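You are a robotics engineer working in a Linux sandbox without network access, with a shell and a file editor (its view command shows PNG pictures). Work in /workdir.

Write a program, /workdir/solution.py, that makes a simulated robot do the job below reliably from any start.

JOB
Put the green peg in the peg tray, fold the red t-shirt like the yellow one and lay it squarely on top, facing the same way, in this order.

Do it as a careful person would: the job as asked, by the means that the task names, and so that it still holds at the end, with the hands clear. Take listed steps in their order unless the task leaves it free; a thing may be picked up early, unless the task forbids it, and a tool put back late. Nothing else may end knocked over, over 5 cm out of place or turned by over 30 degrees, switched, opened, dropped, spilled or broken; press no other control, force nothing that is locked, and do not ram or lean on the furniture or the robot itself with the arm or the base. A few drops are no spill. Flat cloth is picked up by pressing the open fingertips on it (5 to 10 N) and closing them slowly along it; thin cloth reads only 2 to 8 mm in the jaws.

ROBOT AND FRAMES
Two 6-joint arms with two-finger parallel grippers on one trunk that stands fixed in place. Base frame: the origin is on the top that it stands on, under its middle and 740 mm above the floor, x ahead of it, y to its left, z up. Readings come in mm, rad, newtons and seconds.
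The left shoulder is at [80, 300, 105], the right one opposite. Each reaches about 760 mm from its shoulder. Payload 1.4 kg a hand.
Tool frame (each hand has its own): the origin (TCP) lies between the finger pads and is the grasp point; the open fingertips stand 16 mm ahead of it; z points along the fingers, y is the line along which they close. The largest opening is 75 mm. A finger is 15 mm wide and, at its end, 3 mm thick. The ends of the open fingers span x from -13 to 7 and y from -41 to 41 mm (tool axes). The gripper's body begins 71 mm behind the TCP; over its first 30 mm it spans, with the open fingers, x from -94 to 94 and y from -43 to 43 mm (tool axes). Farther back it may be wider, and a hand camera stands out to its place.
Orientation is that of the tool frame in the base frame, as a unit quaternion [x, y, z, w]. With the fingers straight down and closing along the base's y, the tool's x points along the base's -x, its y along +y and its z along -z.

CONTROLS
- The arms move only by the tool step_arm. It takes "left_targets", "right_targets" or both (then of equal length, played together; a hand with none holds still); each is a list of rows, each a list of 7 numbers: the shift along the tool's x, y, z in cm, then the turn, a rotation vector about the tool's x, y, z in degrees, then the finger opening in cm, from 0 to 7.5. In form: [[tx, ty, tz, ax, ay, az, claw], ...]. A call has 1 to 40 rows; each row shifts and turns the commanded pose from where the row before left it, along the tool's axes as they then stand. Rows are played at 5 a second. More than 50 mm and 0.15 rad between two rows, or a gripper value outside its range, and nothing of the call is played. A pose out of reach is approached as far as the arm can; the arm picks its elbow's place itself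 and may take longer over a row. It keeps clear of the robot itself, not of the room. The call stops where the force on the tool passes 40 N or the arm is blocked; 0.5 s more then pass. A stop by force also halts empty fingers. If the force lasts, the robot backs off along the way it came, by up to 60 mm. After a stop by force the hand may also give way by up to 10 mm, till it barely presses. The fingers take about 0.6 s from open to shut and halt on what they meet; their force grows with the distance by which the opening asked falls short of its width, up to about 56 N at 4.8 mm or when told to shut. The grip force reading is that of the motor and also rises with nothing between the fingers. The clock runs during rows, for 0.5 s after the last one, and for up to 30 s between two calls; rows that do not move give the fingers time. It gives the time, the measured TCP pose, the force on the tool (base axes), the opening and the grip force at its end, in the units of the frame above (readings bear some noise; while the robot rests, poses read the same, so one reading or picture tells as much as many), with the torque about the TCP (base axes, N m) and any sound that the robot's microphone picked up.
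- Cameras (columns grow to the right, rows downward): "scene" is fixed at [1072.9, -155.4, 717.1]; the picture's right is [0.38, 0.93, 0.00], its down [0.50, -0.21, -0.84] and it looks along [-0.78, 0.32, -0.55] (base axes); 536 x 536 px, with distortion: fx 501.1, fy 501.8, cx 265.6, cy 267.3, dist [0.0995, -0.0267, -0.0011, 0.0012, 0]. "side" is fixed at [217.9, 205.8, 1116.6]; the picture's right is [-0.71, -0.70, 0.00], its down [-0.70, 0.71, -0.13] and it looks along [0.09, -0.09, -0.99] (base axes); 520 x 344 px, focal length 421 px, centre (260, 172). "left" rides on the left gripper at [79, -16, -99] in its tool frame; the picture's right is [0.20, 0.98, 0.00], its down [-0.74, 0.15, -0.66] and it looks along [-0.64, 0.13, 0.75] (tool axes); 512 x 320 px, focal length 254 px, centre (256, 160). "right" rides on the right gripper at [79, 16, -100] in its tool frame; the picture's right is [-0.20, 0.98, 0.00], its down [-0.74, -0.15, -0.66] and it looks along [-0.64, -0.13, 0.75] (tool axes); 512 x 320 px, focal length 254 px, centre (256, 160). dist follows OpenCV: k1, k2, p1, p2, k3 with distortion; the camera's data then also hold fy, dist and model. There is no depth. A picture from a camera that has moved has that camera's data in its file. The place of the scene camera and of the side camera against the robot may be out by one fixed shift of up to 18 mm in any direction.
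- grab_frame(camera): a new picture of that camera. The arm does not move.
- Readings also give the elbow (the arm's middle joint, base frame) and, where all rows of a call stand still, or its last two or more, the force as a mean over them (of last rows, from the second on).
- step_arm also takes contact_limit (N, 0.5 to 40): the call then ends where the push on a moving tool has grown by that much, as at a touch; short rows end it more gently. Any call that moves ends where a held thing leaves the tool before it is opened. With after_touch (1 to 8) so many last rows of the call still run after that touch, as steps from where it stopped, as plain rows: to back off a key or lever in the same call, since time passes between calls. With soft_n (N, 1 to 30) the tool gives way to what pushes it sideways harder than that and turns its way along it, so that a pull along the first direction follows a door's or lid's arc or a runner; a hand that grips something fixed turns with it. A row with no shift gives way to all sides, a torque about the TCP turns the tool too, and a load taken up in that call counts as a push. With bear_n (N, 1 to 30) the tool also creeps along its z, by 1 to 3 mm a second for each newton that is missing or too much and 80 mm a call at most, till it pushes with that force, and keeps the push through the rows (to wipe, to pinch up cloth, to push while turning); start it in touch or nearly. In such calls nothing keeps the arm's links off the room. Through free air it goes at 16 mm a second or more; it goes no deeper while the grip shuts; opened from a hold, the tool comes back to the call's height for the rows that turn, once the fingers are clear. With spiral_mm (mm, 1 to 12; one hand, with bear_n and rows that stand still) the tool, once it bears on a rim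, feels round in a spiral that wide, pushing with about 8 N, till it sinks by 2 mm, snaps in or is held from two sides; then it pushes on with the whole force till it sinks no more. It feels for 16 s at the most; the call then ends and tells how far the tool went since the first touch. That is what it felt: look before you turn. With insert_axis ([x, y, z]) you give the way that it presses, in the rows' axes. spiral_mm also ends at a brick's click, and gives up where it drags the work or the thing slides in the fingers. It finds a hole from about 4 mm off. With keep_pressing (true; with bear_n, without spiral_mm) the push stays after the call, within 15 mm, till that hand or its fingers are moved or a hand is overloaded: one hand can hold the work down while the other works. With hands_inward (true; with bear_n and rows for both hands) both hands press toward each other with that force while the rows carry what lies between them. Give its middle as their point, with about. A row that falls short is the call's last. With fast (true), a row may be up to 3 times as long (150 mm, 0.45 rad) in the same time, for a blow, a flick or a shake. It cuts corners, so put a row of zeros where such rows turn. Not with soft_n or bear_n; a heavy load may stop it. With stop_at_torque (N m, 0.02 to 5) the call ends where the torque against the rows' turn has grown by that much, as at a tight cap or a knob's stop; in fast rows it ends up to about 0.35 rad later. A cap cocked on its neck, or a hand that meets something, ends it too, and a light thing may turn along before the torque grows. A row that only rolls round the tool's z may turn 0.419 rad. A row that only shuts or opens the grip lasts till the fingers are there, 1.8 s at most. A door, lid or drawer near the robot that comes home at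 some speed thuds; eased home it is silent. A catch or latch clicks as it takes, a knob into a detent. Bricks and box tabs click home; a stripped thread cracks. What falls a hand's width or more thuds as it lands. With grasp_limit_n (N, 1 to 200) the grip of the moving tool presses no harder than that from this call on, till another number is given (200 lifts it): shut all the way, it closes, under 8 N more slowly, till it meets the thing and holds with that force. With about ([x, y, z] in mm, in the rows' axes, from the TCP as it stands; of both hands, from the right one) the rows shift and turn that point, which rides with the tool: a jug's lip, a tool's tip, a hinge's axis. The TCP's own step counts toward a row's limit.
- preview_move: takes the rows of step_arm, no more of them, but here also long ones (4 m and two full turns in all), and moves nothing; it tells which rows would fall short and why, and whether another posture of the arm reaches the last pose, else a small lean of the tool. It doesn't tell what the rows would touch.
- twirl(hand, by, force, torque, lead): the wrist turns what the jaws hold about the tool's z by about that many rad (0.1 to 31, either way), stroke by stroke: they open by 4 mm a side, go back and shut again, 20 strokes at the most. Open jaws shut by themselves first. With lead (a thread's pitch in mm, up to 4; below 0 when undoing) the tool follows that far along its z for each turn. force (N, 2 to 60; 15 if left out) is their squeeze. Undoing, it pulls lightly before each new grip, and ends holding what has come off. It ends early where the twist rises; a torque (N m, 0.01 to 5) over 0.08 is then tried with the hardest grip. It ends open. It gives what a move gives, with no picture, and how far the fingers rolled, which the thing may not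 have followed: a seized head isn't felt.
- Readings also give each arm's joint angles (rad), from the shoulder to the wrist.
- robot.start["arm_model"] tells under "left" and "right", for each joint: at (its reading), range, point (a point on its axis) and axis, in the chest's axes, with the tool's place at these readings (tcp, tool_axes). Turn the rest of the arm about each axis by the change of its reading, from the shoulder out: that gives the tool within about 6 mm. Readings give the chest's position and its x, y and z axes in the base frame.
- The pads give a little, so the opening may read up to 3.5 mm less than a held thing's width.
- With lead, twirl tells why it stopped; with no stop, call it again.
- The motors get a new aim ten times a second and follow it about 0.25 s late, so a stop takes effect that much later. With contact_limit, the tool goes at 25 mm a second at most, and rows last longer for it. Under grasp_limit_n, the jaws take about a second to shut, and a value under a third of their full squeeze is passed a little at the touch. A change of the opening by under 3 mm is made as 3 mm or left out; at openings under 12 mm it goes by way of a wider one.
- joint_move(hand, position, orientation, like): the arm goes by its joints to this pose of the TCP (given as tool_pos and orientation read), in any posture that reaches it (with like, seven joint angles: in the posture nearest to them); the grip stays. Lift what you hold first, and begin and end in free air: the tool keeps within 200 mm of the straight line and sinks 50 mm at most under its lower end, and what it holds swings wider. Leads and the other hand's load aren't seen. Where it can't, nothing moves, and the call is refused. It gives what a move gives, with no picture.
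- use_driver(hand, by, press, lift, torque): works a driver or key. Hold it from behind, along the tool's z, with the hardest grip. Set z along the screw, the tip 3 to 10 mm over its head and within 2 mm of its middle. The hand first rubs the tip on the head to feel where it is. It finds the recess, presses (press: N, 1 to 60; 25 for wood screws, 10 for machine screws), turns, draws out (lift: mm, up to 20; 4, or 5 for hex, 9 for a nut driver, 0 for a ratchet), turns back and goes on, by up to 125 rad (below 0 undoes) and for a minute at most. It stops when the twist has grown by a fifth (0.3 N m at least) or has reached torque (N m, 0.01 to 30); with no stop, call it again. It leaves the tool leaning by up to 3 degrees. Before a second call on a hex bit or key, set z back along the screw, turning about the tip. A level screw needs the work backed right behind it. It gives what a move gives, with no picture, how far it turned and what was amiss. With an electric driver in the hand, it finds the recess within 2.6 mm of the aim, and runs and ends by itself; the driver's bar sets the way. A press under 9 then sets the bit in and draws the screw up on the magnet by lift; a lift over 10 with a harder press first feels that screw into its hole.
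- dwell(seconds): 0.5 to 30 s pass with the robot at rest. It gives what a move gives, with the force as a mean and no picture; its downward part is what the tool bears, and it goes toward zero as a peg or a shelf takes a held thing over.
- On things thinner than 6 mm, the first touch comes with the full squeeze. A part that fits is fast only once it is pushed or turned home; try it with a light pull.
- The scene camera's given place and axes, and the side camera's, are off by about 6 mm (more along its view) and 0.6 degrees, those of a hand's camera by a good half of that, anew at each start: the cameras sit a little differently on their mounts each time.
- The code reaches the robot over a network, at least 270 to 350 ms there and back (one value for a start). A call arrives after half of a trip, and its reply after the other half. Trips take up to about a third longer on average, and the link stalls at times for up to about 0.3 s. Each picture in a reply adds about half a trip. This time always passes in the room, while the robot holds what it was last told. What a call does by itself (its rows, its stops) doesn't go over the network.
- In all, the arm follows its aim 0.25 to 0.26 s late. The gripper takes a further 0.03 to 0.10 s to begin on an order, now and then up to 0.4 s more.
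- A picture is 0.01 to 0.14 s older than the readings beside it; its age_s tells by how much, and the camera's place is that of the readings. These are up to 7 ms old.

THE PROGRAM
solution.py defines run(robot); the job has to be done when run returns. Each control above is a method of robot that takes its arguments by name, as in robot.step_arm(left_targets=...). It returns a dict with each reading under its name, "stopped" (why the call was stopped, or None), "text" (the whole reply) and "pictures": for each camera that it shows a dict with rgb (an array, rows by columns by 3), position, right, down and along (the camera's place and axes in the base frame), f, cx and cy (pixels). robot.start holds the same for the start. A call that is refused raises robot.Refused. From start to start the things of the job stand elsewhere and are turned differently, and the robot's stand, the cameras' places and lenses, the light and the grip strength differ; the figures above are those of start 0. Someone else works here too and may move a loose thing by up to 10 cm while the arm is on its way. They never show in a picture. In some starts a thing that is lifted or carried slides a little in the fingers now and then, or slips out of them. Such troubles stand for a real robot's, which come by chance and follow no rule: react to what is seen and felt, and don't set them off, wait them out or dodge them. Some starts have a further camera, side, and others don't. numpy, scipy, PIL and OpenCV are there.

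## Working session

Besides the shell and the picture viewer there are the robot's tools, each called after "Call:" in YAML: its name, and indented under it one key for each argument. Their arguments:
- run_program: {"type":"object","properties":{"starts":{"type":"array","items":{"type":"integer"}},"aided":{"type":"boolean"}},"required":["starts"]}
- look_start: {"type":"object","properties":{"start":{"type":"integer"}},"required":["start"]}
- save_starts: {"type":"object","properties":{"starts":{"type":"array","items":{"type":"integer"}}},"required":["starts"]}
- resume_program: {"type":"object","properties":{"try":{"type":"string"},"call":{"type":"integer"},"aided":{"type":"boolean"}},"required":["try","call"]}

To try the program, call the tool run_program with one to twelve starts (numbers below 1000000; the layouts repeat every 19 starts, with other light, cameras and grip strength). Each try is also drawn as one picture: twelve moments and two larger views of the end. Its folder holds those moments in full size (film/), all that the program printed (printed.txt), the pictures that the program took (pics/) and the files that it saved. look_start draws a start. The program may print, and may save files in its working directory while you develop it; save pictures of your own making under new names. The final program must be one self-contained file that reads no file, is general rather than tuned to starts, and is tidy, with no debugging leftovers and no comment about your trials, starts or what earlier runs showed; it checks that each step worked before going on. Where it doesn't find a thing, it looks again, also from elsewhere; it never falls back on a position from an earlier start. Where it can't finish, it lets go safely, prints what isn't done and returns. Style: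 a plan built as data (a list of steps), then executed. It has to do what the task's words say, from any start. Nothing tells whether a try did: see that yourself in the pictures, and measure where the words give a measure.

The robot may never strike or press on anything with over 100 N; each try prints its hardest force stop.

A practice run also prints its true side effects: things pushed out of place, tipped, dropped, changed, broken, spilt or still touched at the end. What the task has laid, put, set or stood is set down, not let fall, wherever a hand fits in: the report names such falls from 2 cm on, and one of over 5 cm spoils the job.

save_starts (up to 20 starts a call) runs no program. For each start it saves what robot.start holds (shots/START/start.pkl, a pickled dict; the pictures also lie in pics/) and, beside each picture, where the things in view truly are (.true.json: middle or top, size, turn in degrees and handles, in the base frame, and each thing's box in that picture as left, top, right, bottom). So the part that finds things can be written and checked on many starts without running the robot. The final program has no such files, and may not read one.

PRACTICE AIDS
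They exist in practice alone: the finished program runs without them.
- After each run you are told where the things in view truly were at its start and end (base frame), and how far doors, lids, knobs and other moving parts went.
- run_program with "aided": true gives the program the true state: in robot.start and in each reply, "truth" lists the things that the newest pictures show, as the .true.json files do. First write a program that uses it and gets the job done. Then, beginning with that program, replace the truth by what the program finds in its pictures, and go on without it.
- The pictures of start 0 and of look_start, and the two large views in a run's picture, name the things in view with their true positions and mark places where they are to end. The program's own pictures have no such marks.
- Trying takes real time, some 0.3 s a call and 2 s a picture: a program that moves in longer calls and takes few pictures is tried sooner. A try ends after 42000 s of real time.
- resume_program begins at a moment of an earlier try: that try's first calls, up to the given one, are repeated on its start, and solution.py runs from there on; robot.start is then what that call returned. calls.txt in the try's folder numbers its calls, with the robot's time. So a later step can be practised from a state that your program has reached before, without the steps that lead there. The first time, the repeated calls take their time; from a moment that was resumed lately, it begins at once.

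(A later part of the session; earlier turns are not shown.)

View /workdir/dev/o.png

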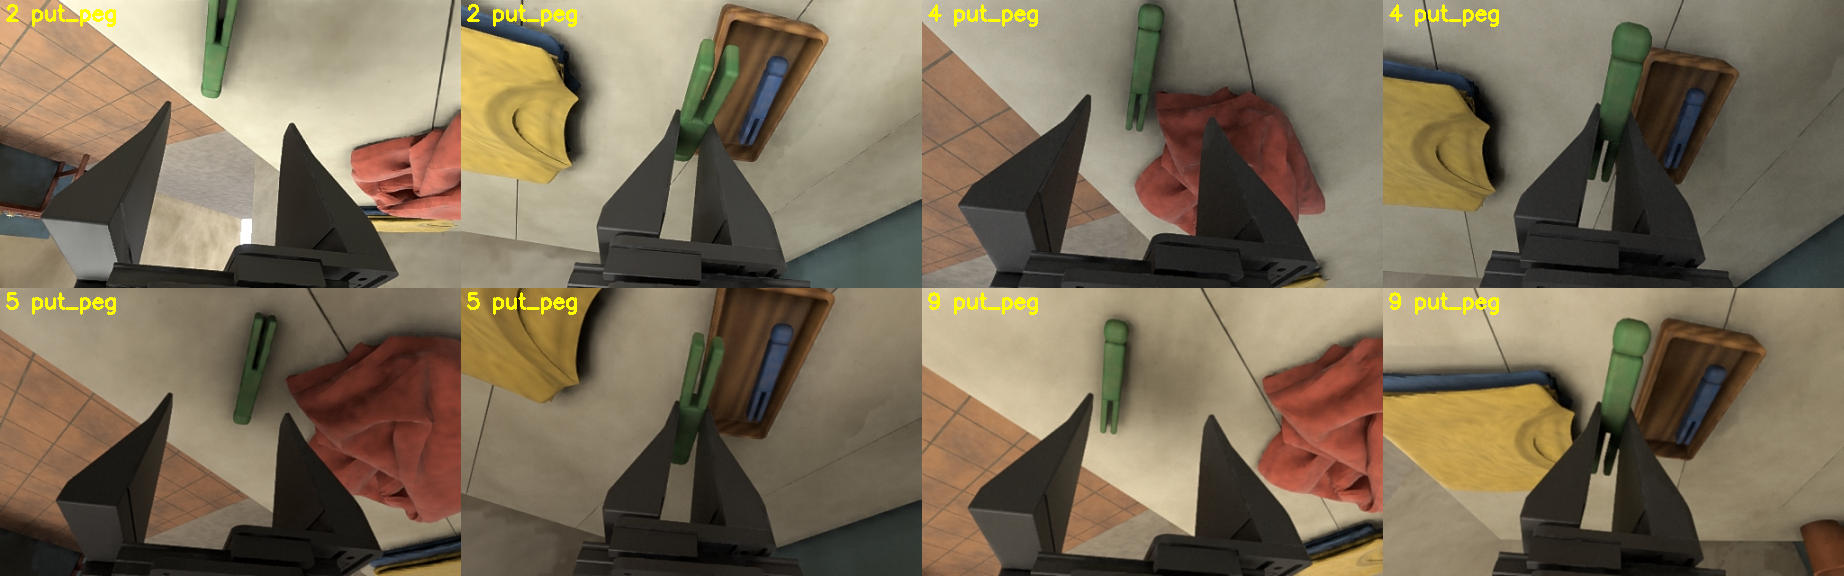

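```bash
cd /workdir; ls; wc -l src/*.py solution.py; cat dev/r12.py
```

```text
dev
pics
runs
shots
solution.py
src
start0
   191 src/1_kin.py
   157 src/2_arms.py
   195 src/3_see.py
   175 src/4_work.py
   221 src/5_job.py
    81 src/dbg.py
  1026 solution.py
  2046 total
ORDER=[0,1,2,4,5,7,8,9,12,13,15,16]
def run(robot):
    n=layout(robot); k=ORDER.index(n) if n in ORDER else n
    VAR.update(hold=('scoop','tent','slant')[k%3], apex=k%2, over=(10,35)[k//2%2], rise=(0.27,0.2)[k//6], half=(40,30)[k//4%2])
    DBG['scene']=('fold_sides','fold_in_half','lay_on_pile')
    log('VARIANT',n,VAR); drive(robot,PLAN)
```

```bash
cd /workdir; cat src/5_job.py
```

```text
# ----------------------------------------------------------------------------------- the job

VAR = dict(bite=34, sweep=1.0, rise=0.27, tent=36, apex=0, lean=0.6, half=40, hold="scoop", over=10, side=0.55)

PEG_LENGTH = 100.0


def edge_pinch(edge, inward, opening=None):
    """A pinch with the outer finger just on the cloth's edge, which it sweeps to the inner one."""
    opening = opening or VAR["bite"]
    return Pinch(edge * FLAT + inward * (opening / 2 + 5) + edge[2] * UP, inward, opening, VAR["sweep"] * inward * opening / 2)


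def held_point(pinch):
    """The spot of the cloth that ends between the fingertips."""
    return pinch.point + pinch.closing * pinch.opening / 2


def pair(middle, angle, span):
    return {"left": middle + toward(angle) * span / 2, "right": middle - toward(angle) * span / 2}


def lifting(pinches, top, turn):
    """Stations from the pinches up to the places top, rising first."""
    stations = []
    for part, rise in ((0.0, 0.2), (0.1, 0.45), (0.3, 0.75), (0.6, 0.97)):
        start = {hand: pinch.point for hand, pinch in pinches.items()}
        lines = [places["left"] - places["right"] for places in (start, top)]
        middle = sum((1 - part) * start[hand] + part * top[hand] for hand in HANDS) / 2
        span = length(lines[0] * FLAT) + (length(lines[1] * FLAT) - length(lines[0] * FLAT)) * part
        places = pair(middle * FLAT, bearing(lines[0]) + turn * (part + rise) / 2, span)
        stations.append(Station({hand: places[hand] + rise * top[hand][2] * UP for hand in HANDS}, turn * (part + rise) / 2))
    return stations


class Job(Bench):
    def find_furniture(self):
        self.tray = self.find_box(TRAY_COLOURS, TRAY_TOP, ((125, 185), (65, 115)))
        pile = self.find_box(["yellow"], PILE_RIM, ((150, 270), (120, 230)))
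        self.pile = pile._replace(centre=pile.centre * FLAT + PILE_TOP * UP)
        self.arms.boxes = [self.tray, self.pile]
        self.room = (self.pile.centre + corners_of(self.pile.size) @ turned(self.pile.angle)[:, :2].T)[:, 0].min()

    def put_peg(self):
        arms = self.arms
        self.look()
        self.find_furniture()
        peg = self.find_box(["green"], PEG_TOP - 4, ((75, 135), (8, 34)))
        posture, pinches = self.stance({"left": Pinch(peg.centre * FLAT + 4 * UP, left_of(toward(peg.angle)), 0)})
        arms.travel(arms.shifted(posture, 62 * UP + 14 * left_of(pinches["left"].closing)), 70)
        seen = self.find_again(self.grab("left"), ["green"], peg._replace(size=(PEG_LENGTH, 18)))
        closing = left_of(toward(seen.angle))
        closing *= np.sign(closing @ pinches["left"].closing)
        posture = arms.through(posture, [{"left": gripping(seen.centre * FLAT + 4 * UP, closing)}])[0][0]
        self.settle(posture, 48)
        arms.move([Leg([arms.shifted(posture, 6 * UP)], 48, 14), Leg([posture], 48, 8), Leg([posture], 0)], grasp_limit_n=25)
        if not 11 < arms.opening("left") < 22:
            raise Setback("the peg is not between the fingers")
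        miss = (seen.centre - peg.centre) * FLAT
        self.offset += miss

        tray = self.tray._replace(centre=self.tray.centre + miss)
        posture, pinches = self.stance({"left": Pinch(tray.centre * FLAT + 10 * UP, left_of(toward(tray.angle)), 0)})
        arms.travel(arms.shifted(posture, 95 * UP + 25 * left_of(pinches["left"].closing) - 60 * pinches["left"].closing), 0)
        view = self.grab("left")
        tray = self.find_again(view, TRAY_COLOURS[:2], tray)
        closing = left_of(toward(tray.angle))
        closing *= np.sign(closing @ pinches["left"].closing)
        other = GRID[(view.map(["blue"], 18) > 0) & (np.linalg.norm(GRID - tray.centre * FLAT, axis=2) < 70)]
        aside = -13 * np.sign((other.mean(0) - tray.centre) @ closing) if len(other) > 30 else 0
        tip, axes = arms.pose("left")
        ahead = (GRID[view.map(["green"], tip[2] + 10) > 0] - tip) @ left_of(closing)
        slid = np.clip(np.percentile(ahead, 99.5) - PEG_LENGTH / 2, -30, 30) if len(ahead) > 20 else 0
        place = tray.centre * FLAT + aside * closing - slid * left_of(closing) + 10 * UP
        posture = arms.through(posture, [{"left": gripping(place, closing)}])[0][0]
        arms.move([Leg([arms.shifted(posture, 60 * UP)], 0, 25)])
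        self.settle(arms.shifted(posture, 8 * UP), 0)
        arms.move([Leg([arms.shifted(posture, 6 * UP)], 0, 14), Leg([posture], 0, 8), Leg([posture], 27),
                   Leg([arms.shifted(posture, 50 * UP)], 27, 20)], grasp_limit_n=200)
        self.look()
        self.find_furniture()

    def open_heap(self):
        outline = self.cloth(14)
        gaps = np.linalg.norm(outline[::2, None] - outline[::2], axis=2)
        ends = sorted(outline[::2][list(np.unravel_index(gaps.argmax(), gaps.shape))], key=lambda end: end @ at(1, 1))
        ends = [farthest(outline, end - other) for end, other in (ends, ends[::-1])]
        line = unit(ends[1] - ends[0])
        pinches = {"right": Pinch(ends[0] + 15 * line + UP, line, 55), "left": Pinch(ends[1] - 19 * line + UP, left_of(line), 55)}
        span, middle, edge = gaps.max() + 22, np.clip(self.room - 280, 200, 230), self.edge
        last = min(edge + 305, -50)
        way = [(edge - 75, 315, 0), (edge - 75, 185, 0), (edge - 20, 75, 0), (edge + 80, 38, 0), (edge + 180, 36, 0.04),
               (last - 37, 30, 0.14), (last, 10, 0.2)]
        stations = [Station(pair(at(middle, inward, up), angle, span - 2 * index), angle - bearing(line))
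                    for index, (inward, up, angle) in enumerate(way)]
        self.carry(pinches, [Leg(lifting(pinches, stations[0].places, -bearing(line)) + stations, 0)], opening=50, height=14)
        self.look()

    def bare_side(self):
        outline, edge = self.cloth(), self.edge
        sleeve = farthest(outline[outline[:, 0] > outline[:, 0].mean()], at(0.5, 1))
        hem = farthest(outline[outline[:, 1] < edge + 180], at(1, -0.35))
        line = unit(sleeve - hem)
        hem = hem + line * max(0, edge + 10 - hem[1]) / line[1]
        pinches = {"right": edge_pinch(hem + 20 * left_of(line) + 3 * UP, line, 46),
                   "left": Pinch(sleeve + 20 * inward_at(outline, sleeve) + 2 * UP, left_of(line), 46)}
        span = length(held_point(pinches["right"]) - pinches["left"].point) - 5
        rise, last, start = VAR["rise"] * span, edge + 312, np.clip(self.room - 400, 100, 140)
        way = [(edge - 70, 310, 0, rise), (edge - 70, 180, 0, rise), (edge - 25, 70, 0.45 * rise, 0.8 * rise),
               (edge + 70, 38, 0.85 * rise, 0.45 * rise), (edge + 190, 36, rise, 15), (last - 35, 30, rise, 5), (last, 10, rise, 0)]
        stations = []
        for inward, up, ahead, above in way:
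            ahead = min(ahead, 0.5 * start - 72 - inward)
            along = math.sqrt(span ** 2 - ahead ** 2 - above ** 2)
            stations.append(Station({"right": at(start, inward, up), "left": at(start + along, inward + ahead, up + above)},
                                    math.atan2(ahead, along) - bearing(line)))
        self.carry(pinches, [Leg(lifting(pinches, stations[0].places, -bearing(line)) + stations, 0)], opening=46)
        self.look()

    def fold_sides(self):
        outline, edge = self.cloth(), self.edge
        corner = farthest(outline, at(-1, -0.8))
        seam, up = line_through(stretch(outline, corner, -40, -190))
        hem = crossing(outline, seam + 62 * left_of(up), -up)
        neck = farthest(outline[(outline - seam) @ left_of(up) < 150], up + 0.15 * left_of(up))
        shoulder = stretch(outline, neck, 38, 43).mean(0)
        line = unit(shoulder - hem)
        pinches = {"right": Pinch(hem + 18 * line + 3 * UP, left_of(line), VAR["tent"]),
                   "left": Pinch(shoulder - 20 * line + 3 * UP, left_of(line), VAR["tent"])}
        span, angle = np.clip(length(pinches["left"].point - pinches["right"].point), 350, 370), 0.08
        last = at(min(self.room - 70, 455), edge + 334) - toward(angle) * span / 2
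        way = [(edge - 75, 310, 0), (edge - 75, 190, 0), (edge - 25, 75, 0.03), (edge + 70, 38, 0.06), (edge + 170, 38, angle),
               (edge + 250, 72, angle), (last[1], 142, angle)]
        stations = [Station(pair(at(last[0] + 0.04 * (last[1] - inward), inward, up), turn, span), turn - bearing(line))
                    for inward, up, turn in way]
        route = [Leg(lifting(pinches, stations[0].places, -bearing(line)) + stations, 0)]
        self.take(pinches, route)
        self.lead(route)

        self.views = [self.grab("side")]
        outline, held = self.cloth(), stations[-1].places
        seam, up = line_through(stretch(outline, crossing(outline, held["right"] * FLAT + 110 * ALONG, -INWARD), 80, -80))
        across = left_of(toward(angle))
        ends = {hand: held[hand] * FLAT - across * ((held[hand] - seam) @ left_of(up) + beyond)
                for hand, beyond in (("right", 108), ("left", 118))}
        log("   seam", seam, round(math.degrees(bearing(up))), ends, "edge", edge)
        way = [[(232, 162, 0), (165, 148, 0.4), (105, 95, 1), (72, 45, 1), (28, 34, 1), (0, 16, 1)],
               [(235, 135, 0), (175, 95, 0.4), (120, 55, 1), (72, 40, 1), (28, 34, 1), (0, 16, 1)]][VAR["apex"]]
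        stations = [Station({hand: end + short * across + up * UP for hand, end in ends.items()},
                            angle - bearing(line), -UP + lean * VAR["lean"] * across) for short, up, lean in way]
        self.lead([Leg(stations, 0, 36)])
        self.release(stations[-1], -26 * across, 30)
        self.look()

    def fold_in_half(self):
        outline = self.cloth()
        up = toward(box_round(outline).angle)
        across = left_of(up)
        middle = outline.mean(0) + up * ((outline @ up).max() - 224 - outline.mean(0) @ up)
        pinches = {hand: Pinch(crossing(outline, middle, side * across) - 15 * side * across + 6 * UP, up, VAR["half"])
                   for hand, side in (("left", 1), ("right", -1))}
        way = [(8, 50, 0.2), (45, 115, 0.3), (100, 180, 0.5), (135, 212, 0.6), (90, 192, 1), (35, 155, 1), (-25, 100, 1),
               (-72, 45, 1), (-100, 22, 1)]
        stations = [Station({hand: pinch.point * FLAT + ahead * up + height * UP + side * 2 * across
                             for (hand, pinch), side in zip(pinches.items(), (1, -1))}, 0.0, -UP + lean * VAR["lean"] * up)
                    for ahead, height, lean in way]
        self.carry(pinches, [Leg(stations[:4], 0, 40), Leg(stations[4:], 0, 32)], -26 * up, 30, 8)
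        self.up = up
        self.look()

    def lay_on_pile(self):
        self.find_furniture()
        outline, pile = self.cloth(12), self.pile
        collar = toward(pile.angle) * np.sign(math.sin(pile.angle))
        corner = pile.centre + collar * (pile.size[0] / 2 - 25) + left_of(collar) * pile.size[1] / 2
        here = dict(self.misses)
        self.line_up(self.stance({"left": Pinch(corner + 10 * UP, collar, 0)})[0], 0, PILE_RIM, "yellow")
        there, self.misses = self.misses["left"], here

        box = box_round(outline)
        up = toward(bearing(self.up) + wrapped(box.angle - bearing(self.up), math.pi / 2))
        side = left_of(up)
        bulk = GRID[self.map(["red"], 12) > 0]
        middle = bulk[np.linalg.norm(bulk - box.centre, axis=1) < 170].mean(0)
        fold = crossing(outline, middle, -up)
        size = (outline @ up).max() - fold @ up
        slant = unit(up + 0.85 * side)
        pinch = {"scoop": Pinch(fold + 13 * up, up, 50, 18 * up, -UP - VAR["side"] * side),
                 "tent": Pinch(fold + 20 * up, up, 34, 0 * up, -UP - VAR["side"] * side),
                 "slant": Pinch(fold + 17 * up, left_of(slant), 30, 0 * up, -UP - 0.65 * slant)}[VAR["hold"]]
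        pinch = pinch._replace(point=pinch.point + 10 * UP)
        inset = {"scoop": 14, "tent": 12, "slant": 15}[VAR["hold"]]
        turn, over = wrapped(bearing(collar) - bearing(up)), VAR["over"]
        start = (pinch.point + pinch.sweep) * FLAT
        end = pile.centre - collar * (size / 2 - inset)
        log("   packet", size, box, "fold", fold, "pile", pile, "there", there)

        def station(place, part, swing=0.0):
            return Station({"left": place}, part * turn, turned(part * turn) @ (pinch.pointing - swing * up), side)

        lift = [station(start + back * up + height * UP, 0) for back, height in ((5, 55), (40, 110), (100, 170), (150, 215), (180, 262))]
        top = end + (227 + over / 2) * collar + 240 * UP
        lift += [station((1 - part) * lift[-1].places["left"] + part * top + 12 * UP, part) for part in (0.3, 0.65)] + [station(top, 1)]
        way = [(227 + over / 2, 222 - over), (176 + 0.6 * over, 195 - 0.6 * over), (121 + over / 2, 160 - 0.3 * over),
               (59 + 0.4 * over, 102), (16 + 0.3 * over, 54), (2 + 0.1 * over, 30), (0, 20)]
        laying = [station(end + back * collar + height * UP, 1) for back, height in way]
        route = [Leg(lift, 0, 36), Leg(laying[:1], 0, 20, 3), Leg(laying[1:], 0, 26)]
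        self.take({"left": pinch}, route, 14)
        self.lead([Leg(lift[:5], 0, 36)])
        self.misses["left"] = there
        self.lead([Leg(lift[5:], 0, 36)] + route[1:2])
        self.grab("scene")
        self.lead(route[2:])
        self.grab("scene")
        self.release(laying[-1], -36 * collar, 28)
        self.look()


PLAN = [Job.put_peg, Job.open_heap, Job.bare_side, Job.fold_sides, Job.fold_in_half, Job.lay_on_pile]
```

```bash
cd /workdir; cat src/4_work.py
```

```text
# ------------------------------------------------------------------------- looking and taking

HOVER, PRESS = 42.0, 6.0
PEG_TOP, TRAY_TOP, PILE_TOP, PILE_RIM = 16.0, 30.0, 42.0, 33.0

# Where the fingers go down: their middle, the line along which they close, their opening, how far the hand moves
# while they close, so that one finger can stay where it is, and the way they point.
Pinch = namedtuple("Pinch", "point closing opening sweep pointing", defaults=(np.zeros(3), -UP))

# A place for each hand, with the turn since the pinch and the way the fingers point.  With a hinge, the hand may
# only swing about that line of the cloth.
Station = namedtuple("Station", "places turn pointing hinge", defaults=(0.0, -UP, None))


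def attitude(closing, pointing):
    tilt = np.cross(-UP, unit(pointing))
    upright = np.column_stack([left_of(closing), closing, -UP])
    return Rotation.from_rotvec(unit(tilt) * math.asin(min(1.0, length(tilt)))).as_matrix() @ upright


def goal_at(station, hand, pinch, miss):
    turn = turned(station.turn)
    wishes = list(zip(np.eye(3), attitude(turn @ pinch.closing, station.pointing).T, (1, 1, 1.5)))
    if station.hinge is not None:
        wishes.append((station.hinge @ attitude(pinch.closing, pinch.pointing), turn @ station.hinge, 12))
    return Goal(station.places[hand] + miss, wishes)


class Bench:
    """The robot at its table: looks at it, and takes hold of things where the hand cameras see them."""

    def __init__(self, robot):
        self.robot, self.arms = robot, Arms(robot)
        self.whites = {camera: View(camera, picture, self.arms).white
                       for camera, picture in robot.start["pictures"].items()}
        self.offset, self.views, self.edge = np.zeros(3), [], None
        self.misses = {hand: np.zeros(3) for hand in HANDS}
        self.pinches, self.posture, self.pending = {}, {}, []

    def grab(self, camera):
        picture = self.robot.grab_frame(camera=camera)["pictures"][camera]
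        view = View(camera, picture, self.arms, self.whites[camera], self.offset * (camera == "side"))
        self.whites[camera] = view.white
        return view

    def look(self):
        self.arms.park()
        self.views = [self.grab("side")]
        self.edge = self.views[0].front_edge()

    def map(self, colours, height, views=None):
        """The map from the first of the views that sees each cell; only what is on the table counts."""
        field = np.zeros(GRID_SHAPE, np.float32)
        for view in views or self.views:
            field = np.where(field == 0, view.map(colours, height), field)
        return np.where(GRID[..., 1] < self.edge - (20 if views else 0), np.float32(0 if views else -1), field)

    def find_box(self, colours, height, sizes):
        """The patch of these colours whose length and width lie within sizes."""
        field = self.map(colours, height)
        for outline in blobs(field, 0.5 * sizes[0][0] * sizes[1][0]):
            box = box_round(outline, height)
            if all(low <= side <= high for side, (low, high) in zip(box.size, sizes)):
                centre, angle, _ = fit_shape(field, corners_of(box.size), box.centre,
                                             box.angle + np.radians(np.arange(-6, 7, 1.5)), 10)
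                return Box(centre, angle, box.size)
        raise Setback("nothing %s of the right size is in view" % colours[0])

    def find_again(self, view, colours, box, slack=25.0):
        """The box as a hand camera sees it from close by."""
        centre, angle, score = fit_shape(self.map(colours, box.centre[2], [view]), corners_of(box.size), box.centre,
                                         box.angle + np.radians(np.arange(-12, 13, 2)), 50, slack)
        if score < 0.5:
            raise Setback("the %s thing is not where it was" % colours[0])
        return Box(centre, angle, box.size)

    def cloth(self, height=3.0):
        outlines = blobs(self.map(["red"], height), 8000)
        if not outlines:
            raise Setback("the red t-shirt is not in view")
        return outlines[0]

    def miss(self, hand, point, height, colour="red"):
        """How far from its place in the overview the hand's camera sees the cloth around point."""
        half, reach, view = 70, 22, self.grab(hand)
        known = CELL * np.round(self.misses[hand] / CELL)
        seen = window(self.map([colour], height, [view]), point + known, half)
        spread = cv2.getGaussianKernel(2 * half + 1, 50 / CELL)
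        shift, score = agreement(window(self.map([colour], height), point, half + reach),
                                 np.float32(seen * (spread @ spread.T)), 18.0)
        if score < 0.6:
            raise Setback("the cloth is not where it was")
        ray = point - view.position
        doubt = 1 / (1 + (1.3 * ray[2] / length(ray * FLAT)) ** 4)
        return known - shift + doubt * (shift @ unit(ray * FLAT)) * unit(ray * FLAT)

    def stance(self, pinches, route=()):
        """The posture for the pinches, and the pinches with each hand the way round that also suits the route."""
        goals, posture, chosen = {}, {}, {}
        stations = [station for leg in route for station in leg.postures]
        for hand, pinch in pinches.items():
            options = []
            for option in (pinch, pinch._replace(closing=-pinch.closing)):
                goal = gripping(option.point, option.closing, option.pointing)
                found, cost = solve_afresh(hand, goal, self.arms.boxes)
                if stations:
                    cost += 2 * self.arms.through(found, [{hand: goal_at(one, hand, option, 0)} for one in stations], {})[1]
                options.append((cost + 0.1 * found[hand][5] ** 2, goal, found[hand], option))
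            _, goals[hand], posture[hand], chosen[hand] = min(options, key=lambda option: option[0])
        return self.arms.through(posture, [goals] * 2)[0][-1], chosen

    def line_up(self, posture, opening, height, colour="red"):
        """Hover over the posture's places and find by how much each hand has to shift to be over them."""
        arms, points = self.arms, {hand: pose_of(hand, joints)[0] for hand, joints in posture.items()}
        arms.travel(arms.shifted(posture, {hand: self.misses[hand] + HOVER * UP for hand in posture}), opening)
        self.misses.update({hand: self.miss(hand, point, height, colour) for hand, point in points.items()})
        return arms.shifted(posture, self.misses)

    def settle(self, posture, opening):
        """Bring the fingertips to just over the posture, correcting for where the joints come to rest."""
        arms = self.arms
        for height in (30, 20):
            arms.move([Leg([arms.shifted(posture, height * UP)], opening, 12)], learn=True)
            if all(length((arms.pose(hand)[0] - pose_of(hand, joints)[0]) * FLAT) < 3 for hand, joints in posture.items()):
                break

    def take(self, pinches, route, height=3.0):
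        """Pinch the cloth so that it can be led along the route."""
        arms, opening = self.arms, max(pinch.opening for pinch in pinches.values())
        posture, self.pinches = self.stance(pinches, route)
        posture = self.line_up(posture, opening, height)
        closed = arms.shifted(posture, {hand: pinch.sweep for hand, pinch in pinches.items()})
        self.settle(posture, opening)
        arms.move([Leg([arms.shifted(posture, 8 * UP)], opening, 14), Leg([posture], opening, 9),
                   Leg([pressing(posture, PRESS)], opening, 16), Leg([pressing(closed, PRESS + 0.5)], 0, rows=4)])
        if min(map(arms.opening, pinches)) < HOLDING:
            raise Setback("the fingers closed on nothing")
        self.posture = closed
        self.pending = [Leg([arms.shifted(closed, 10 * UP)], 0)]

    def lead(self, route):
        """Take the hands along the route's stations."""
        legs, self.pending = self.pending, []
        for leg in route:
            stations = [{hand: goal_at(station, hand, pinch, self.misses[hand]) for hand, pinch in self.pinches.items()}
                        for station in leg.postures]
            legs.append(leg._replace(postures=self.arms.through(self.posture, stations)[0]))
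            self.posture = legs[-1].postures[-1]
        self.arms.move(legs)
        if route[-1].opening == 0 and min(map(self.arms.opening, self.pinches)) < HOLDING:
            raise Setback("the cloth slipped from the fingers")

    def release(self, last, brush=np.zeros(3), opening=40):
        """Open the fingers at the last station, moving along brush, and lift them away."""
        middle = sum(last.places.values()) / len(last.places)

        def moved(shift, apart=0):
            return [last._replace(places={hand: place + shift + unit(place - middle) * max(0, apart - length(place - middle))
                                          for hand, place in last.places.items()})]

        self.lead([Leg(moved(0.4 * brush + UP), opening, rows=2), Leg(moved(brush + 14 * UP), opening, 25),
                   Leg(moved(1.2 * brush + 45 * UP) + moved(1.3 * brush + 100 * UP, 120), opening)])

    def carry(self, pinches, route, brush=np.zeros(3), opening=40, height=3.0):
        self.take(pinches, route, height)
        self.lead(route)
        self.release(route[-1].postures[-1], brush, opening)

    def let_go(self):
        """Open the hands where they are, low enough that nothing falls, and clear them."""
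        arms = self.arms
        posture = arms.posture()
        arms.move([Leg([arms.shifted(posture, 2 * UP)], 40, rows=3), Leg([arms.raised(posture)], 40, 30)])
```

Call:
run_program:
  starts: [0,1,2,4,5,7,8,9,12,13,15,16]
  aided: true

```text
start 0: the program ran to its end; ended at 184 s after 74 calls; force stops 0; side effects: none; picture: runs/012_start0/film.png
truly, at the start (base frame, mm): green peg middle [252.0, -82.0, 8.0], turned 65.0 degrees; peg tray top [421.0, 533.0, 5.0], turned 42.0 degrees; red t-shirt middle [318.0, 105.0, 26.0], its own corners (two of the hem, then the upper outer ends) [[306.0, 119.0, 1.0], [310.0, 52.0, 1.0], [313.0, 10.0, 5.0], [293.0, 200.0, 1.0]], the middle of its top edge [266.0, 2.0, 1.0], 24% lying open; folded yellow t-shirt middle [606.0, 292.0, 31.0], turned 46.0 degrees; folded blue t-shirt middle [605.0, 289.0, 10.0], turned 43.0 degrees; peg tray middle [421.0, 533.0, 15.0], turned 42.0 degrees; blue peg middle [410.0, 552.0, 13.0], turned 45.0 degrees
truly, at the end (base frame, mm): green peg middle [437.0, 516.0, 13.0], turned -142.0 degrees; peg tray top [424.0, 531.0, 5.0], turned 40.0 degrees; red t-shirt middle [598.0, 289.0, 60.0], its own corners (two of the hem, then the upper outer ends) [[532.0, 280.0, 43.0], [575.0, 321.0, 45.0], [589.0, 426.0, 37.0], [510.0, 327.0, 43.0]], the middle of its top edge [538.0, 354.0, 43.0], 28% lying open; blue peg middle [412.0, 551.0, 13.0], turned 44.0 degrees; peg tray middle [424.0, 531.0, 15.0], turned 40.0 degrees

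start 1: the program ran to its end; ended at 201 s after 74 calls; force stops 0; side effects: none; picture: runs/012_start1/film.png
truly, at the start (base frame, mm): green peg middle [206.0, -194.0, 8.0], turned 13.0 degrees; peg tray top [354.0, 400.0, 5.0], turned 45.0 degrees; red t-shirt middle [334.0, 126.0, 26.0], its own corners (two of the hem, then the upper outer ends) [[331.0, 145.0, 1.0], [298.0, 87.0, 1.0], [278.0, 50.0, 5.0], [365.0, 220.0, 1.0]], the middle of its top edge [235.0, 68.0, 1.0], 24% lying open; peg tray middle [354.0, 400.0, 15.0], turned 45.0 degrees; blue peg middle [342.0, 420.0, 13.0], turned 48.0 degrees; folded yellow t-shirt middle [573.0, 264.0, 31.0], turned 41.0 degrees; folded blue t-shirt middle [575.0, 263.0, 10.0], turned 38.0 degrees
truly, at the end (base frame, mm): green peg middle [362.0, 390.0, 13.0], turned -135.0 degrees; peg tray top [354.0, 400.0, 5.0], turned 45.0 degrees; red t-shirt middle [562.0, 269.0, 60.0], its own corners (two of the hem, then the upper outer ends) [[495.0, 303.0, 43.0], [545.0, 307.0, 43.0], [532.0, 378.0, 45.0], [459.0, 314.0, 42.0]], the middle of its top edge [537.0, 367.0, 74.0], 26% lying open; blue peg middle [342.0, 420.0, 13.0], turned 48.0 degrees; peg tray middle [354.0, 400.0, 15.0], turned 45.0 degrees

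start 2: the program ran to its end; ended at 191 s after 69 calls; force stops 0; side effects: none; picture: runs/012_start2/film.png
truly, at the start (base frame, mm): green peg middle [263.0, -172.0, 8.0], turned -179.0 degrees; peg tray top [401.0, 439.0, 5.0], turned 61.0 degrees; red t-shirt middle [369.0, 138.0, 26.0], its own corners (two of the hem, then the upper outer ends) [[369.0, 157.0, 1.0], [328.0, 104.0, 1.0], [302.0, 70.0, 5.0], [414.0, 226.0, 1.0]], the middle of its top edge [262.0, 95.0, 1.0], 24% lying open; peg tray middle [401.0, 439.0, 15.0], turned 61.0 degrees; blue peg middle [384.0, 454.0, 13.0], turned 64.0 degrees; folded yellow t-shirt middle [663.0, 351.0, 31.0], turned 50.0 degrees; folded blue t-shirt middle [658.0, 347.0, 10.0], turned 47.0 degrees
truly, at the end (base frame, mm): green peg middle [420.0, 429.0, 13.0], turned -122.0 degrees; peg tray top [403.0, 438.0, 5.0], turned 60.0 degrees; red t-shirt middle [477.0, 265.0, 35.0], its own corners (two of the hem, then the upper outer ends) [[382.0, 200.0, 2.0], [549.0, 161.0, 10.0], [504.0, 264.0, 1.0], [430.0, 264.0, 1.0]], the middle of its top edge [457.0, 326.0, 2.0], 21% lying open; blue peg middle [387.0, 453.0, 13.0], turned 63.0 degrees; peg tray middle [403.0, 438.0, 15.0], turned 60.0 degrees

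start 4: the program ran to its end; ended at 216 s after 82 calls; force stops 0; side effects: none; picture: runs/012_start4/film.png
truly, at the start (base frame, mm): green peg middle [235.0, -58.0, 8.0], turned 9.0 degrees; peg tray top [349.0, 503.0, 5.0], turned 50.0 degrees; red t-shirt middle [322.0, 81.0, 26.0], its own corners (two of the hem, then the upper outer ends) [[316.0, 99.0, 1.0], [296.0, 35.0, 1.0], [283.0, -5.0, 5.0], [333.0, 179.0, 1.0]], the middle of its top edge [237.0, 4.0, 1.0], 24% lying open; peg tray middle [349.0, 503.0, 15.0], turned 50.0 degrees; folded yellow t-shirt middle [615.0, 364.0, 31.0], turned 46.0 degrees; folded blue t-shirt middle [614.0, 361.0, 10.0], turned 43.0 degrees; blue peg middle [336.0, 521.0, 13.0], turned 53.0 degrees
truly, at the end (base frame, mm): green peg middle [368.0, 486.0, 13.0], turned 49.0 degrees; peg tray top [353.0, 502.0, 5.0], turned 48.0 degrees; red t-shirt middle [609.0, 346.0, 60.0], its own corners (two of the hem, then the upper outer ends) [[613.0, 386.0, 43.0], [621.0, 375.0, 52.0], [556.0, 367.0, 50.0], [497.0, 336.0, 33.0]], the middle of its top edge [499.0, 361.0, 46.0], 24% lying open; blue peg middle [339.0, 520.0, 13.0], turned 52.0 degrees; peg tray middle [353.0, 502.0, 15.0], turned 48.0 degrees

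start 5: the program ran to its end; ended at 196 s after 74 calls; force stops 0; side effects: none; picture: runs/012_start5/film.png
truly, at the start (base frame, mm): green peg middle [181.0, -95.0, 8.0], turned 174.0 degrees; peg tray top [321.0, 423.0, 5.0], turned 76.0 degrees; red t-shirt middle [230.0, 71.0, 26.0], its own corners (two of the hem, then the upper outer ends) [[219.0, 87.0, 1.0], [213.0, 20.0, 1.0], [210.0, -22.0, 5.0], [219.0, 169.0, 1.0]], the middle of its top edge [163.0, -23.0, 1.0], 24% lying open; folded yellow t-shirt middle [541.0, 309.0, 31.0], turned 52.0 degrees; folded blue t-shirt middle [536.0, 304.0, 10.0], turned 50.0 degrees; peg tray middle [321.0, 423.0, 15.0], turned 76.0 degrees; blue peg middle [301.0, 433.0, 13.0], turned 79.0 degrees
truly, at the end (base frame, mm): green peg middle [338.0, 419.0, 13.0], turned -106.0 degrees; peg tray top [321.0, 423.0, 5.0], turned 76.0 degrees; red t-shirt middle [560.0, 344.0, 56.0], its own corners (two of the hem, then the upper outer ends) [[606.0, 403.0, 2.0], [606.0, 421.0, 29.0], [684.0, 369.0, 16.0], [566.0, 433.0, 2.0]], the middle of its top edge [648.0, 383.0, 74.0], 26% lying open; blue peg middle [301.0, 433.0, 13.0], turned 79.0 degrees; peg tray middle [321.0, 423.0, 15.0], turned 76.0 degrees

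start 7: the program ran to its end; ended at 237 s after 94 calls; force stops 0; side effects: none; picture: runs/012_start7/film.png
truly, at the start (base frame, mm): green peg middle [225.0, 153.0, 8.0], turned -87.0 degrees; peg tray top [386.0, 538.0, 5.0], turned 30.0 degrees; red t-shirt middle [406.0, 141.0, 26.0], its own corners (two of the hem, then the upper outer ends) [[400.0, 159.0, 1.0], [377.0, 96.0, 1.0], [363.0, 56.0, 5.0], [420.0, 239.0, 1.0]], the middle of its top edge [317.0, 67.0, 1.0], 24% lying open; peg tray middle [386.0, 538.0, 15.0], turned 30.0 degrees; blue peg middle [379.0, 560.0, 13.0], turned 33.0 degrees; folded yellow t-shirt middle [691.0, 381.0, 31.0], turned 52.0 degrees; folded blue t-shirt middle [685.0, 376.0, 10.0], turned 50.0 degrees
truly, at the end (base frame, mm): green peg middle [393.0, 534.0, 13.0], turned 29.0 degrees; peg tray top [386.0, 538.0, 5.0], turned 30.0 degrees; red t-shirt middle [661.0, 434.0, 55.0], its own corners (two of the hem, then the upper outer ends) [[638.0, 407.0, 45.0], [693.0, 505.0, 33.0], [622.0, 478.0, 1.0], [562.0, 347.0, 12.0]], the middle of its top edge [622.0, 537.0, 27.0], 29% lying open; blue peg middle [379.0, 560.0, 13.0], turned 33.0 degrees; peg tray middle [386.0, 538.0, 15.0], turned 30.0 degrees

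start 8: the program ran to its end; ended at 201 s after 75 calls; force stops 0; side effects: none; picture: runs/012_start8/film.png
truly, at the start (base frame, mm): green peg middle [117.0, 15.0, 8.0], turned 165.0 degrees; peg tray top [410.0, 508.0, 5.0], turned 29.0 degrees; red t-shirt middle [405.0, 144.0, 26.0], its own corners (two of the hem, then the upper outer ends) [[401.0, 162.0, 1.0], [372.0, 102.0, 1.0], [355.0, 63.0, 5.0], [429.0, 240.0, 1.0]], the middle of its top edge [310.0, 79.0, 1.0], 24% lying open; peg tray middle [410.0, 508.0, 15.0], turned 29.0 degrees; blue peg middle [404.0, 530.0, 13.0], turned 32.0 degrees; folded yellow t-shirt middle [672.0, 448.0, 31.0], turned 46.0 degrees; folded blue t-shirt middle [671.0, 445.0, 10.0], turned 43.0 degrees
truly, at the end (base frame, mm): green peg middle [421.0, 493.0, 13.0], turned -150.0 degrees; peg tray top [410.0, 508.0, 5.0], turned 29.0 degrees; red t-shirt middle [703.0, 504.0, 58.0], its own corners (two of the hem, then the upper outer ends) [[631.0, 483.0, 46.0], [662.0, 566.0, 58.0], [728.0, 603.0, 38.0], [606.0, 543.0, 1.0]], the middle of its top edge [709.0, 603.0, 54.0], 26% lying open; blue peg middle [404.0, 530.0, 13.0], turned 32.0 degrees; peg tray middle [410.0, 508.0, 15.0], turned 29.0 degrees

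start 9: the program ran to its end; ended at 212 s after 78 calls; force stops 0; side effects: none; picture: runs/012_start9/film.png
truly, at the start (base frame, mm): green peg middle [317.0, -69.0, 8.0], turned -4.0 degrees; peg tray top [485.0, 485.0, 5.0], turned 32.0 degrees; red t-shirt middle [353.0, 203.0, 26.0], its own corners (two of the hem, then the upper outer ends) [[342.0, 218.0, 1.0], [336.0, 152.0, 1.0], [334.0, 110.0, 5.0], [341.0, 301.0, 1.0]], the middle of its top edge [287.0, 109.0, 1.0], 24% lying open; peg tray middle [485.0, 485.0, 15.0], turned 32.0 degrees; blue peg middle [477.0, 506.0, 13.0], turned 35.0 degrees; folded yellow t-shirt middle [676.0, 366.0, 31.0], turned 45.0 degrees; folded blue t-shirt middle [675.0, 363.0, 10.0], turned 43.0 degrees
truly, at the end (base frame, mm): green peg middle [504.0, 468.0, 13.0], turned 35.0 degrees; peg tray top [488.0, 481.0, 5.0], turned 33.0 degrees; red t-shirt middle [392.0, 53.0, 28.0], its own corners (two of the hem, then the upper outer ends) [[379.0, 103.0, 4.0], [394.0, 37.0, 2.0], [386.0, 122.0, 5.0], [451.0, 78.0, 1.0]], the middle of its top edge [415.0, 141.0, 3.0], 20% lying open; blue peg middle [480.0, 502.0, 13.0], turned 35.0 degrees; peg tray middle [488.0, 481.0, 15.0], turned 33.0 degrees

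start 12: the program ran to its end; ended at 194 s after 73 calls; force stops 0; side effects: none; picture: runs/012_start12/film.png
truly, at the start (base frame, mm): green peg middle [165.0, 81.0, 8.0], turned -24.0 degrees; peg tray top [386.0, 547.0, 5.0], turned 71.0 degrees; red t-shirt middle [341.0, 133.0, 26.0], its own corners (two of the hem, then the upper outer ends) [[329.0, 149.0, 1.0], [327.0, 82.0, 1.0], [326.0, 40.0, 5.0], [324.0, 231.0, 1.0]], the middle of its top edge [279.0, 36.0, 1.0], 24% lying open; folded yellow t-shirt middle [608.0, 310.0, 31.0], turned 43.0 degrees; folded blue t-shirt middle [608.0, 308.0, 10.0], turned 41.0 degrees; peg tray middle [386.0, 547.0, 15.0], turned 71.0 degrees; blue peg middle [367.0, 559.0, 13.0], turned 74.0 degrees
truly, at the end (base frame, mm): green peg middle [405.0, 547.0, 13.0], turned 72.0 degrees; peg tray top [386.0, 547.0, 5.0], turned 71.0 degrees; red t-shirt middle [568.0, 342.0, 59.0], its own corners (two of the hem, then the upper outer ends) [[456.0, 289.0, 32.0], [592.0, 339.0, 43.0], [586.0, 399.0, 43.0], [449.0, 353.0, 2.0]], the middle of its top edge [530.0, 426.0, 20.0], 26% lying open; blue peg middle [367.0, 559.0, 13.0], turned 74.0 degrees; peg tray middle [386.0, 547.0, 15.0], turned 71.0 degrees

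start 13: the program ran to its end; ended at 191 s after 75 calls; force stops 0; side effects: none; picture: runs/012_start13/film.png
truly, at the start (base frame, mm): green peg middle [273.0, -64.0, 8.0], turned 25.0 degrees; peg tray top [355.0, 448.0, 5.0], turned 84.0 degrees; red t-shirt middle [330.0, 196.0, 26.0], its own corners (two of the hem, then the upper outer ends) [[318.0, 211.0, 1.0], [320.0, 144.0, 1.0], [323.0, 102.0, 5.0], [306.0, 292.0, 1.0]], the middle of its top edge [276.0, 95.0, 1.0], 24% lying open; folded yellow t-shirt middle [559.0, 319.0, 31.0], turned 43.0 degrees; peg tray middle [355.0, 448.0, 15.0], turned 84.0 degrees; folded blue t-shirt middle [559.0, 318.0, 10.0], turned 41.0 degrees; blue peg middle [334.0, 455.0, 13.0], turned 87.0 degrees
truly, at the end (base frame, mm): green peg middle [370.0, 443.0, 13.0], turned 87.0 degrees; peg tray top [355.0, 448.0, 5.0], turned 84.0 degrees; red t-shirt middle [550.0, 318.0, 61.0], its own corners (two of the hem, then the upper outer ends) [[481.0, 360.0, 43.0], [514.0, 397.0, 50.0], [518.0, 320.0, 86.0], [432.0, 370.0, 29.0]], the middle of its top edge [525.0, 426.0, 45.0], 26% lying open; blue peg middle [334.0, 455.0, 13.0], turned 87.0 degrees; peg tray middle [355.0, 448.0, 15.0], turned 84.0 degrees

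start 15: the program ran to its end; ended at 200 s after 74 calls; force stops 0; side effects: none; picture: runs/012_start15/film.png
truly, at the start (base frame, mm): green peg middle [247.0, -120.0, 8.0], turned -99.0 degrees; peg tray top [412.0, 441.0, 5.0], turned 23.0 degrees; red t-shirt middle [297.0, 48.0, 26.0], its own corners (two of the hem, then the upper outer ends) [[283.0, 61.0, 1.0], [293.0, -5.0, 1.0], [300.0, -47.0, 5.0], [264.0, 141.0, 1.0]], the middle of its top edge [255.0, -58.0, 1.0], 24% lying open; peg tray middle [412.0, 441.0, 15.0], turned 23.0 degrees; folded yellow t-shirt middle [557.0, 251.0, 31.0], turned 50.0 degrees; blue peg middle [408.0, 463.0, 13.0], turned 26.0 degrees; folded blue t-shirt middle [552.0, 247.0, 10.0], turned 48.0 degrees
truly, at the end (base frame, mm): green peg middle [425.0, 420.0, 13.0], turned 22.0 degrees; peg tray top [413.0, 439.0, 5.0], turned 22.0 degrees; red t-shirt middle [551.0, 245.0, 57.0], its own corners (two of the hem, then the upper outer ends) [[501.0, 228.0, 43.0], [508.0, 317.0, 47.0], [542.0, 314.0, 68.0], [432.0, 201.0, 1.0]], the middle of its top edge [540.0, 350.0, 83.0], 27% lying open; blue peg middle [410.0, 461.0, 13.0], turned 26.0 degrees; peg tray middle [413.0, 439.0, 15.0], turned 22.0 degrees

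start 16: the program ran to its end; ended at 194 s after 73 calls; force stops 0; side effects: none; picture: runs/012_start16/film.png
truly, at the start (base frame, mm): green peg middle [233.0, -151.0, 8.0], turned -134.0 degrees; peg tray top [401.0, 396.0, 5.0], turned 48.0 degrees; red t-shirt middle [354.0, 79.0, 26.0], its own corners (two of the hem, then the upper outer ends) [[345.0, 96.0, 1.0], [333.0, 30.0, 1.0], [326.0, -12.0, 5.0], [353.0, 178.0, 1.0]], the middle of its top edge [279.0, -8.0, 1.0], 24% lying open; peg tray middle [401.0, 396.0, 15.0], turned 48.0 degrees; blue peg middle [388.0, 415.0, 13.0], turned 51.0 degrees; folded yellow t-shirt middle [578.0, 270.0, 31.0], turned 44.0 degrees; folded blue t-shirt middle [578.0, 267.0, 10.0], turned 42.0 degrees
truly, at the end (base frame, mm): green peg middle [409.0, 390.0, 13.0], turned 47.0 degrees; peg tray top [401.0, 396.0, 5.0], turned 48.0 degrees; red t-shirt middle [545.0, 303.0, 61.0], its own corners (two of the hem, then the upper outer ends) [[491.0, 357.0, 25.0], [531.0, 422.0, 27.0], [486.0, 368.0, 40.0], [489.0, 365.0, 11.0]], the middle of its top edge [482.0, 356.0, 52.0], 23% lying open; blue peg middle [388.0, 415.0, 13.0], turned 51.0 degrees; peg tray middle [401.0, 396.0, 15.0], turned 48.0 degrees
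```

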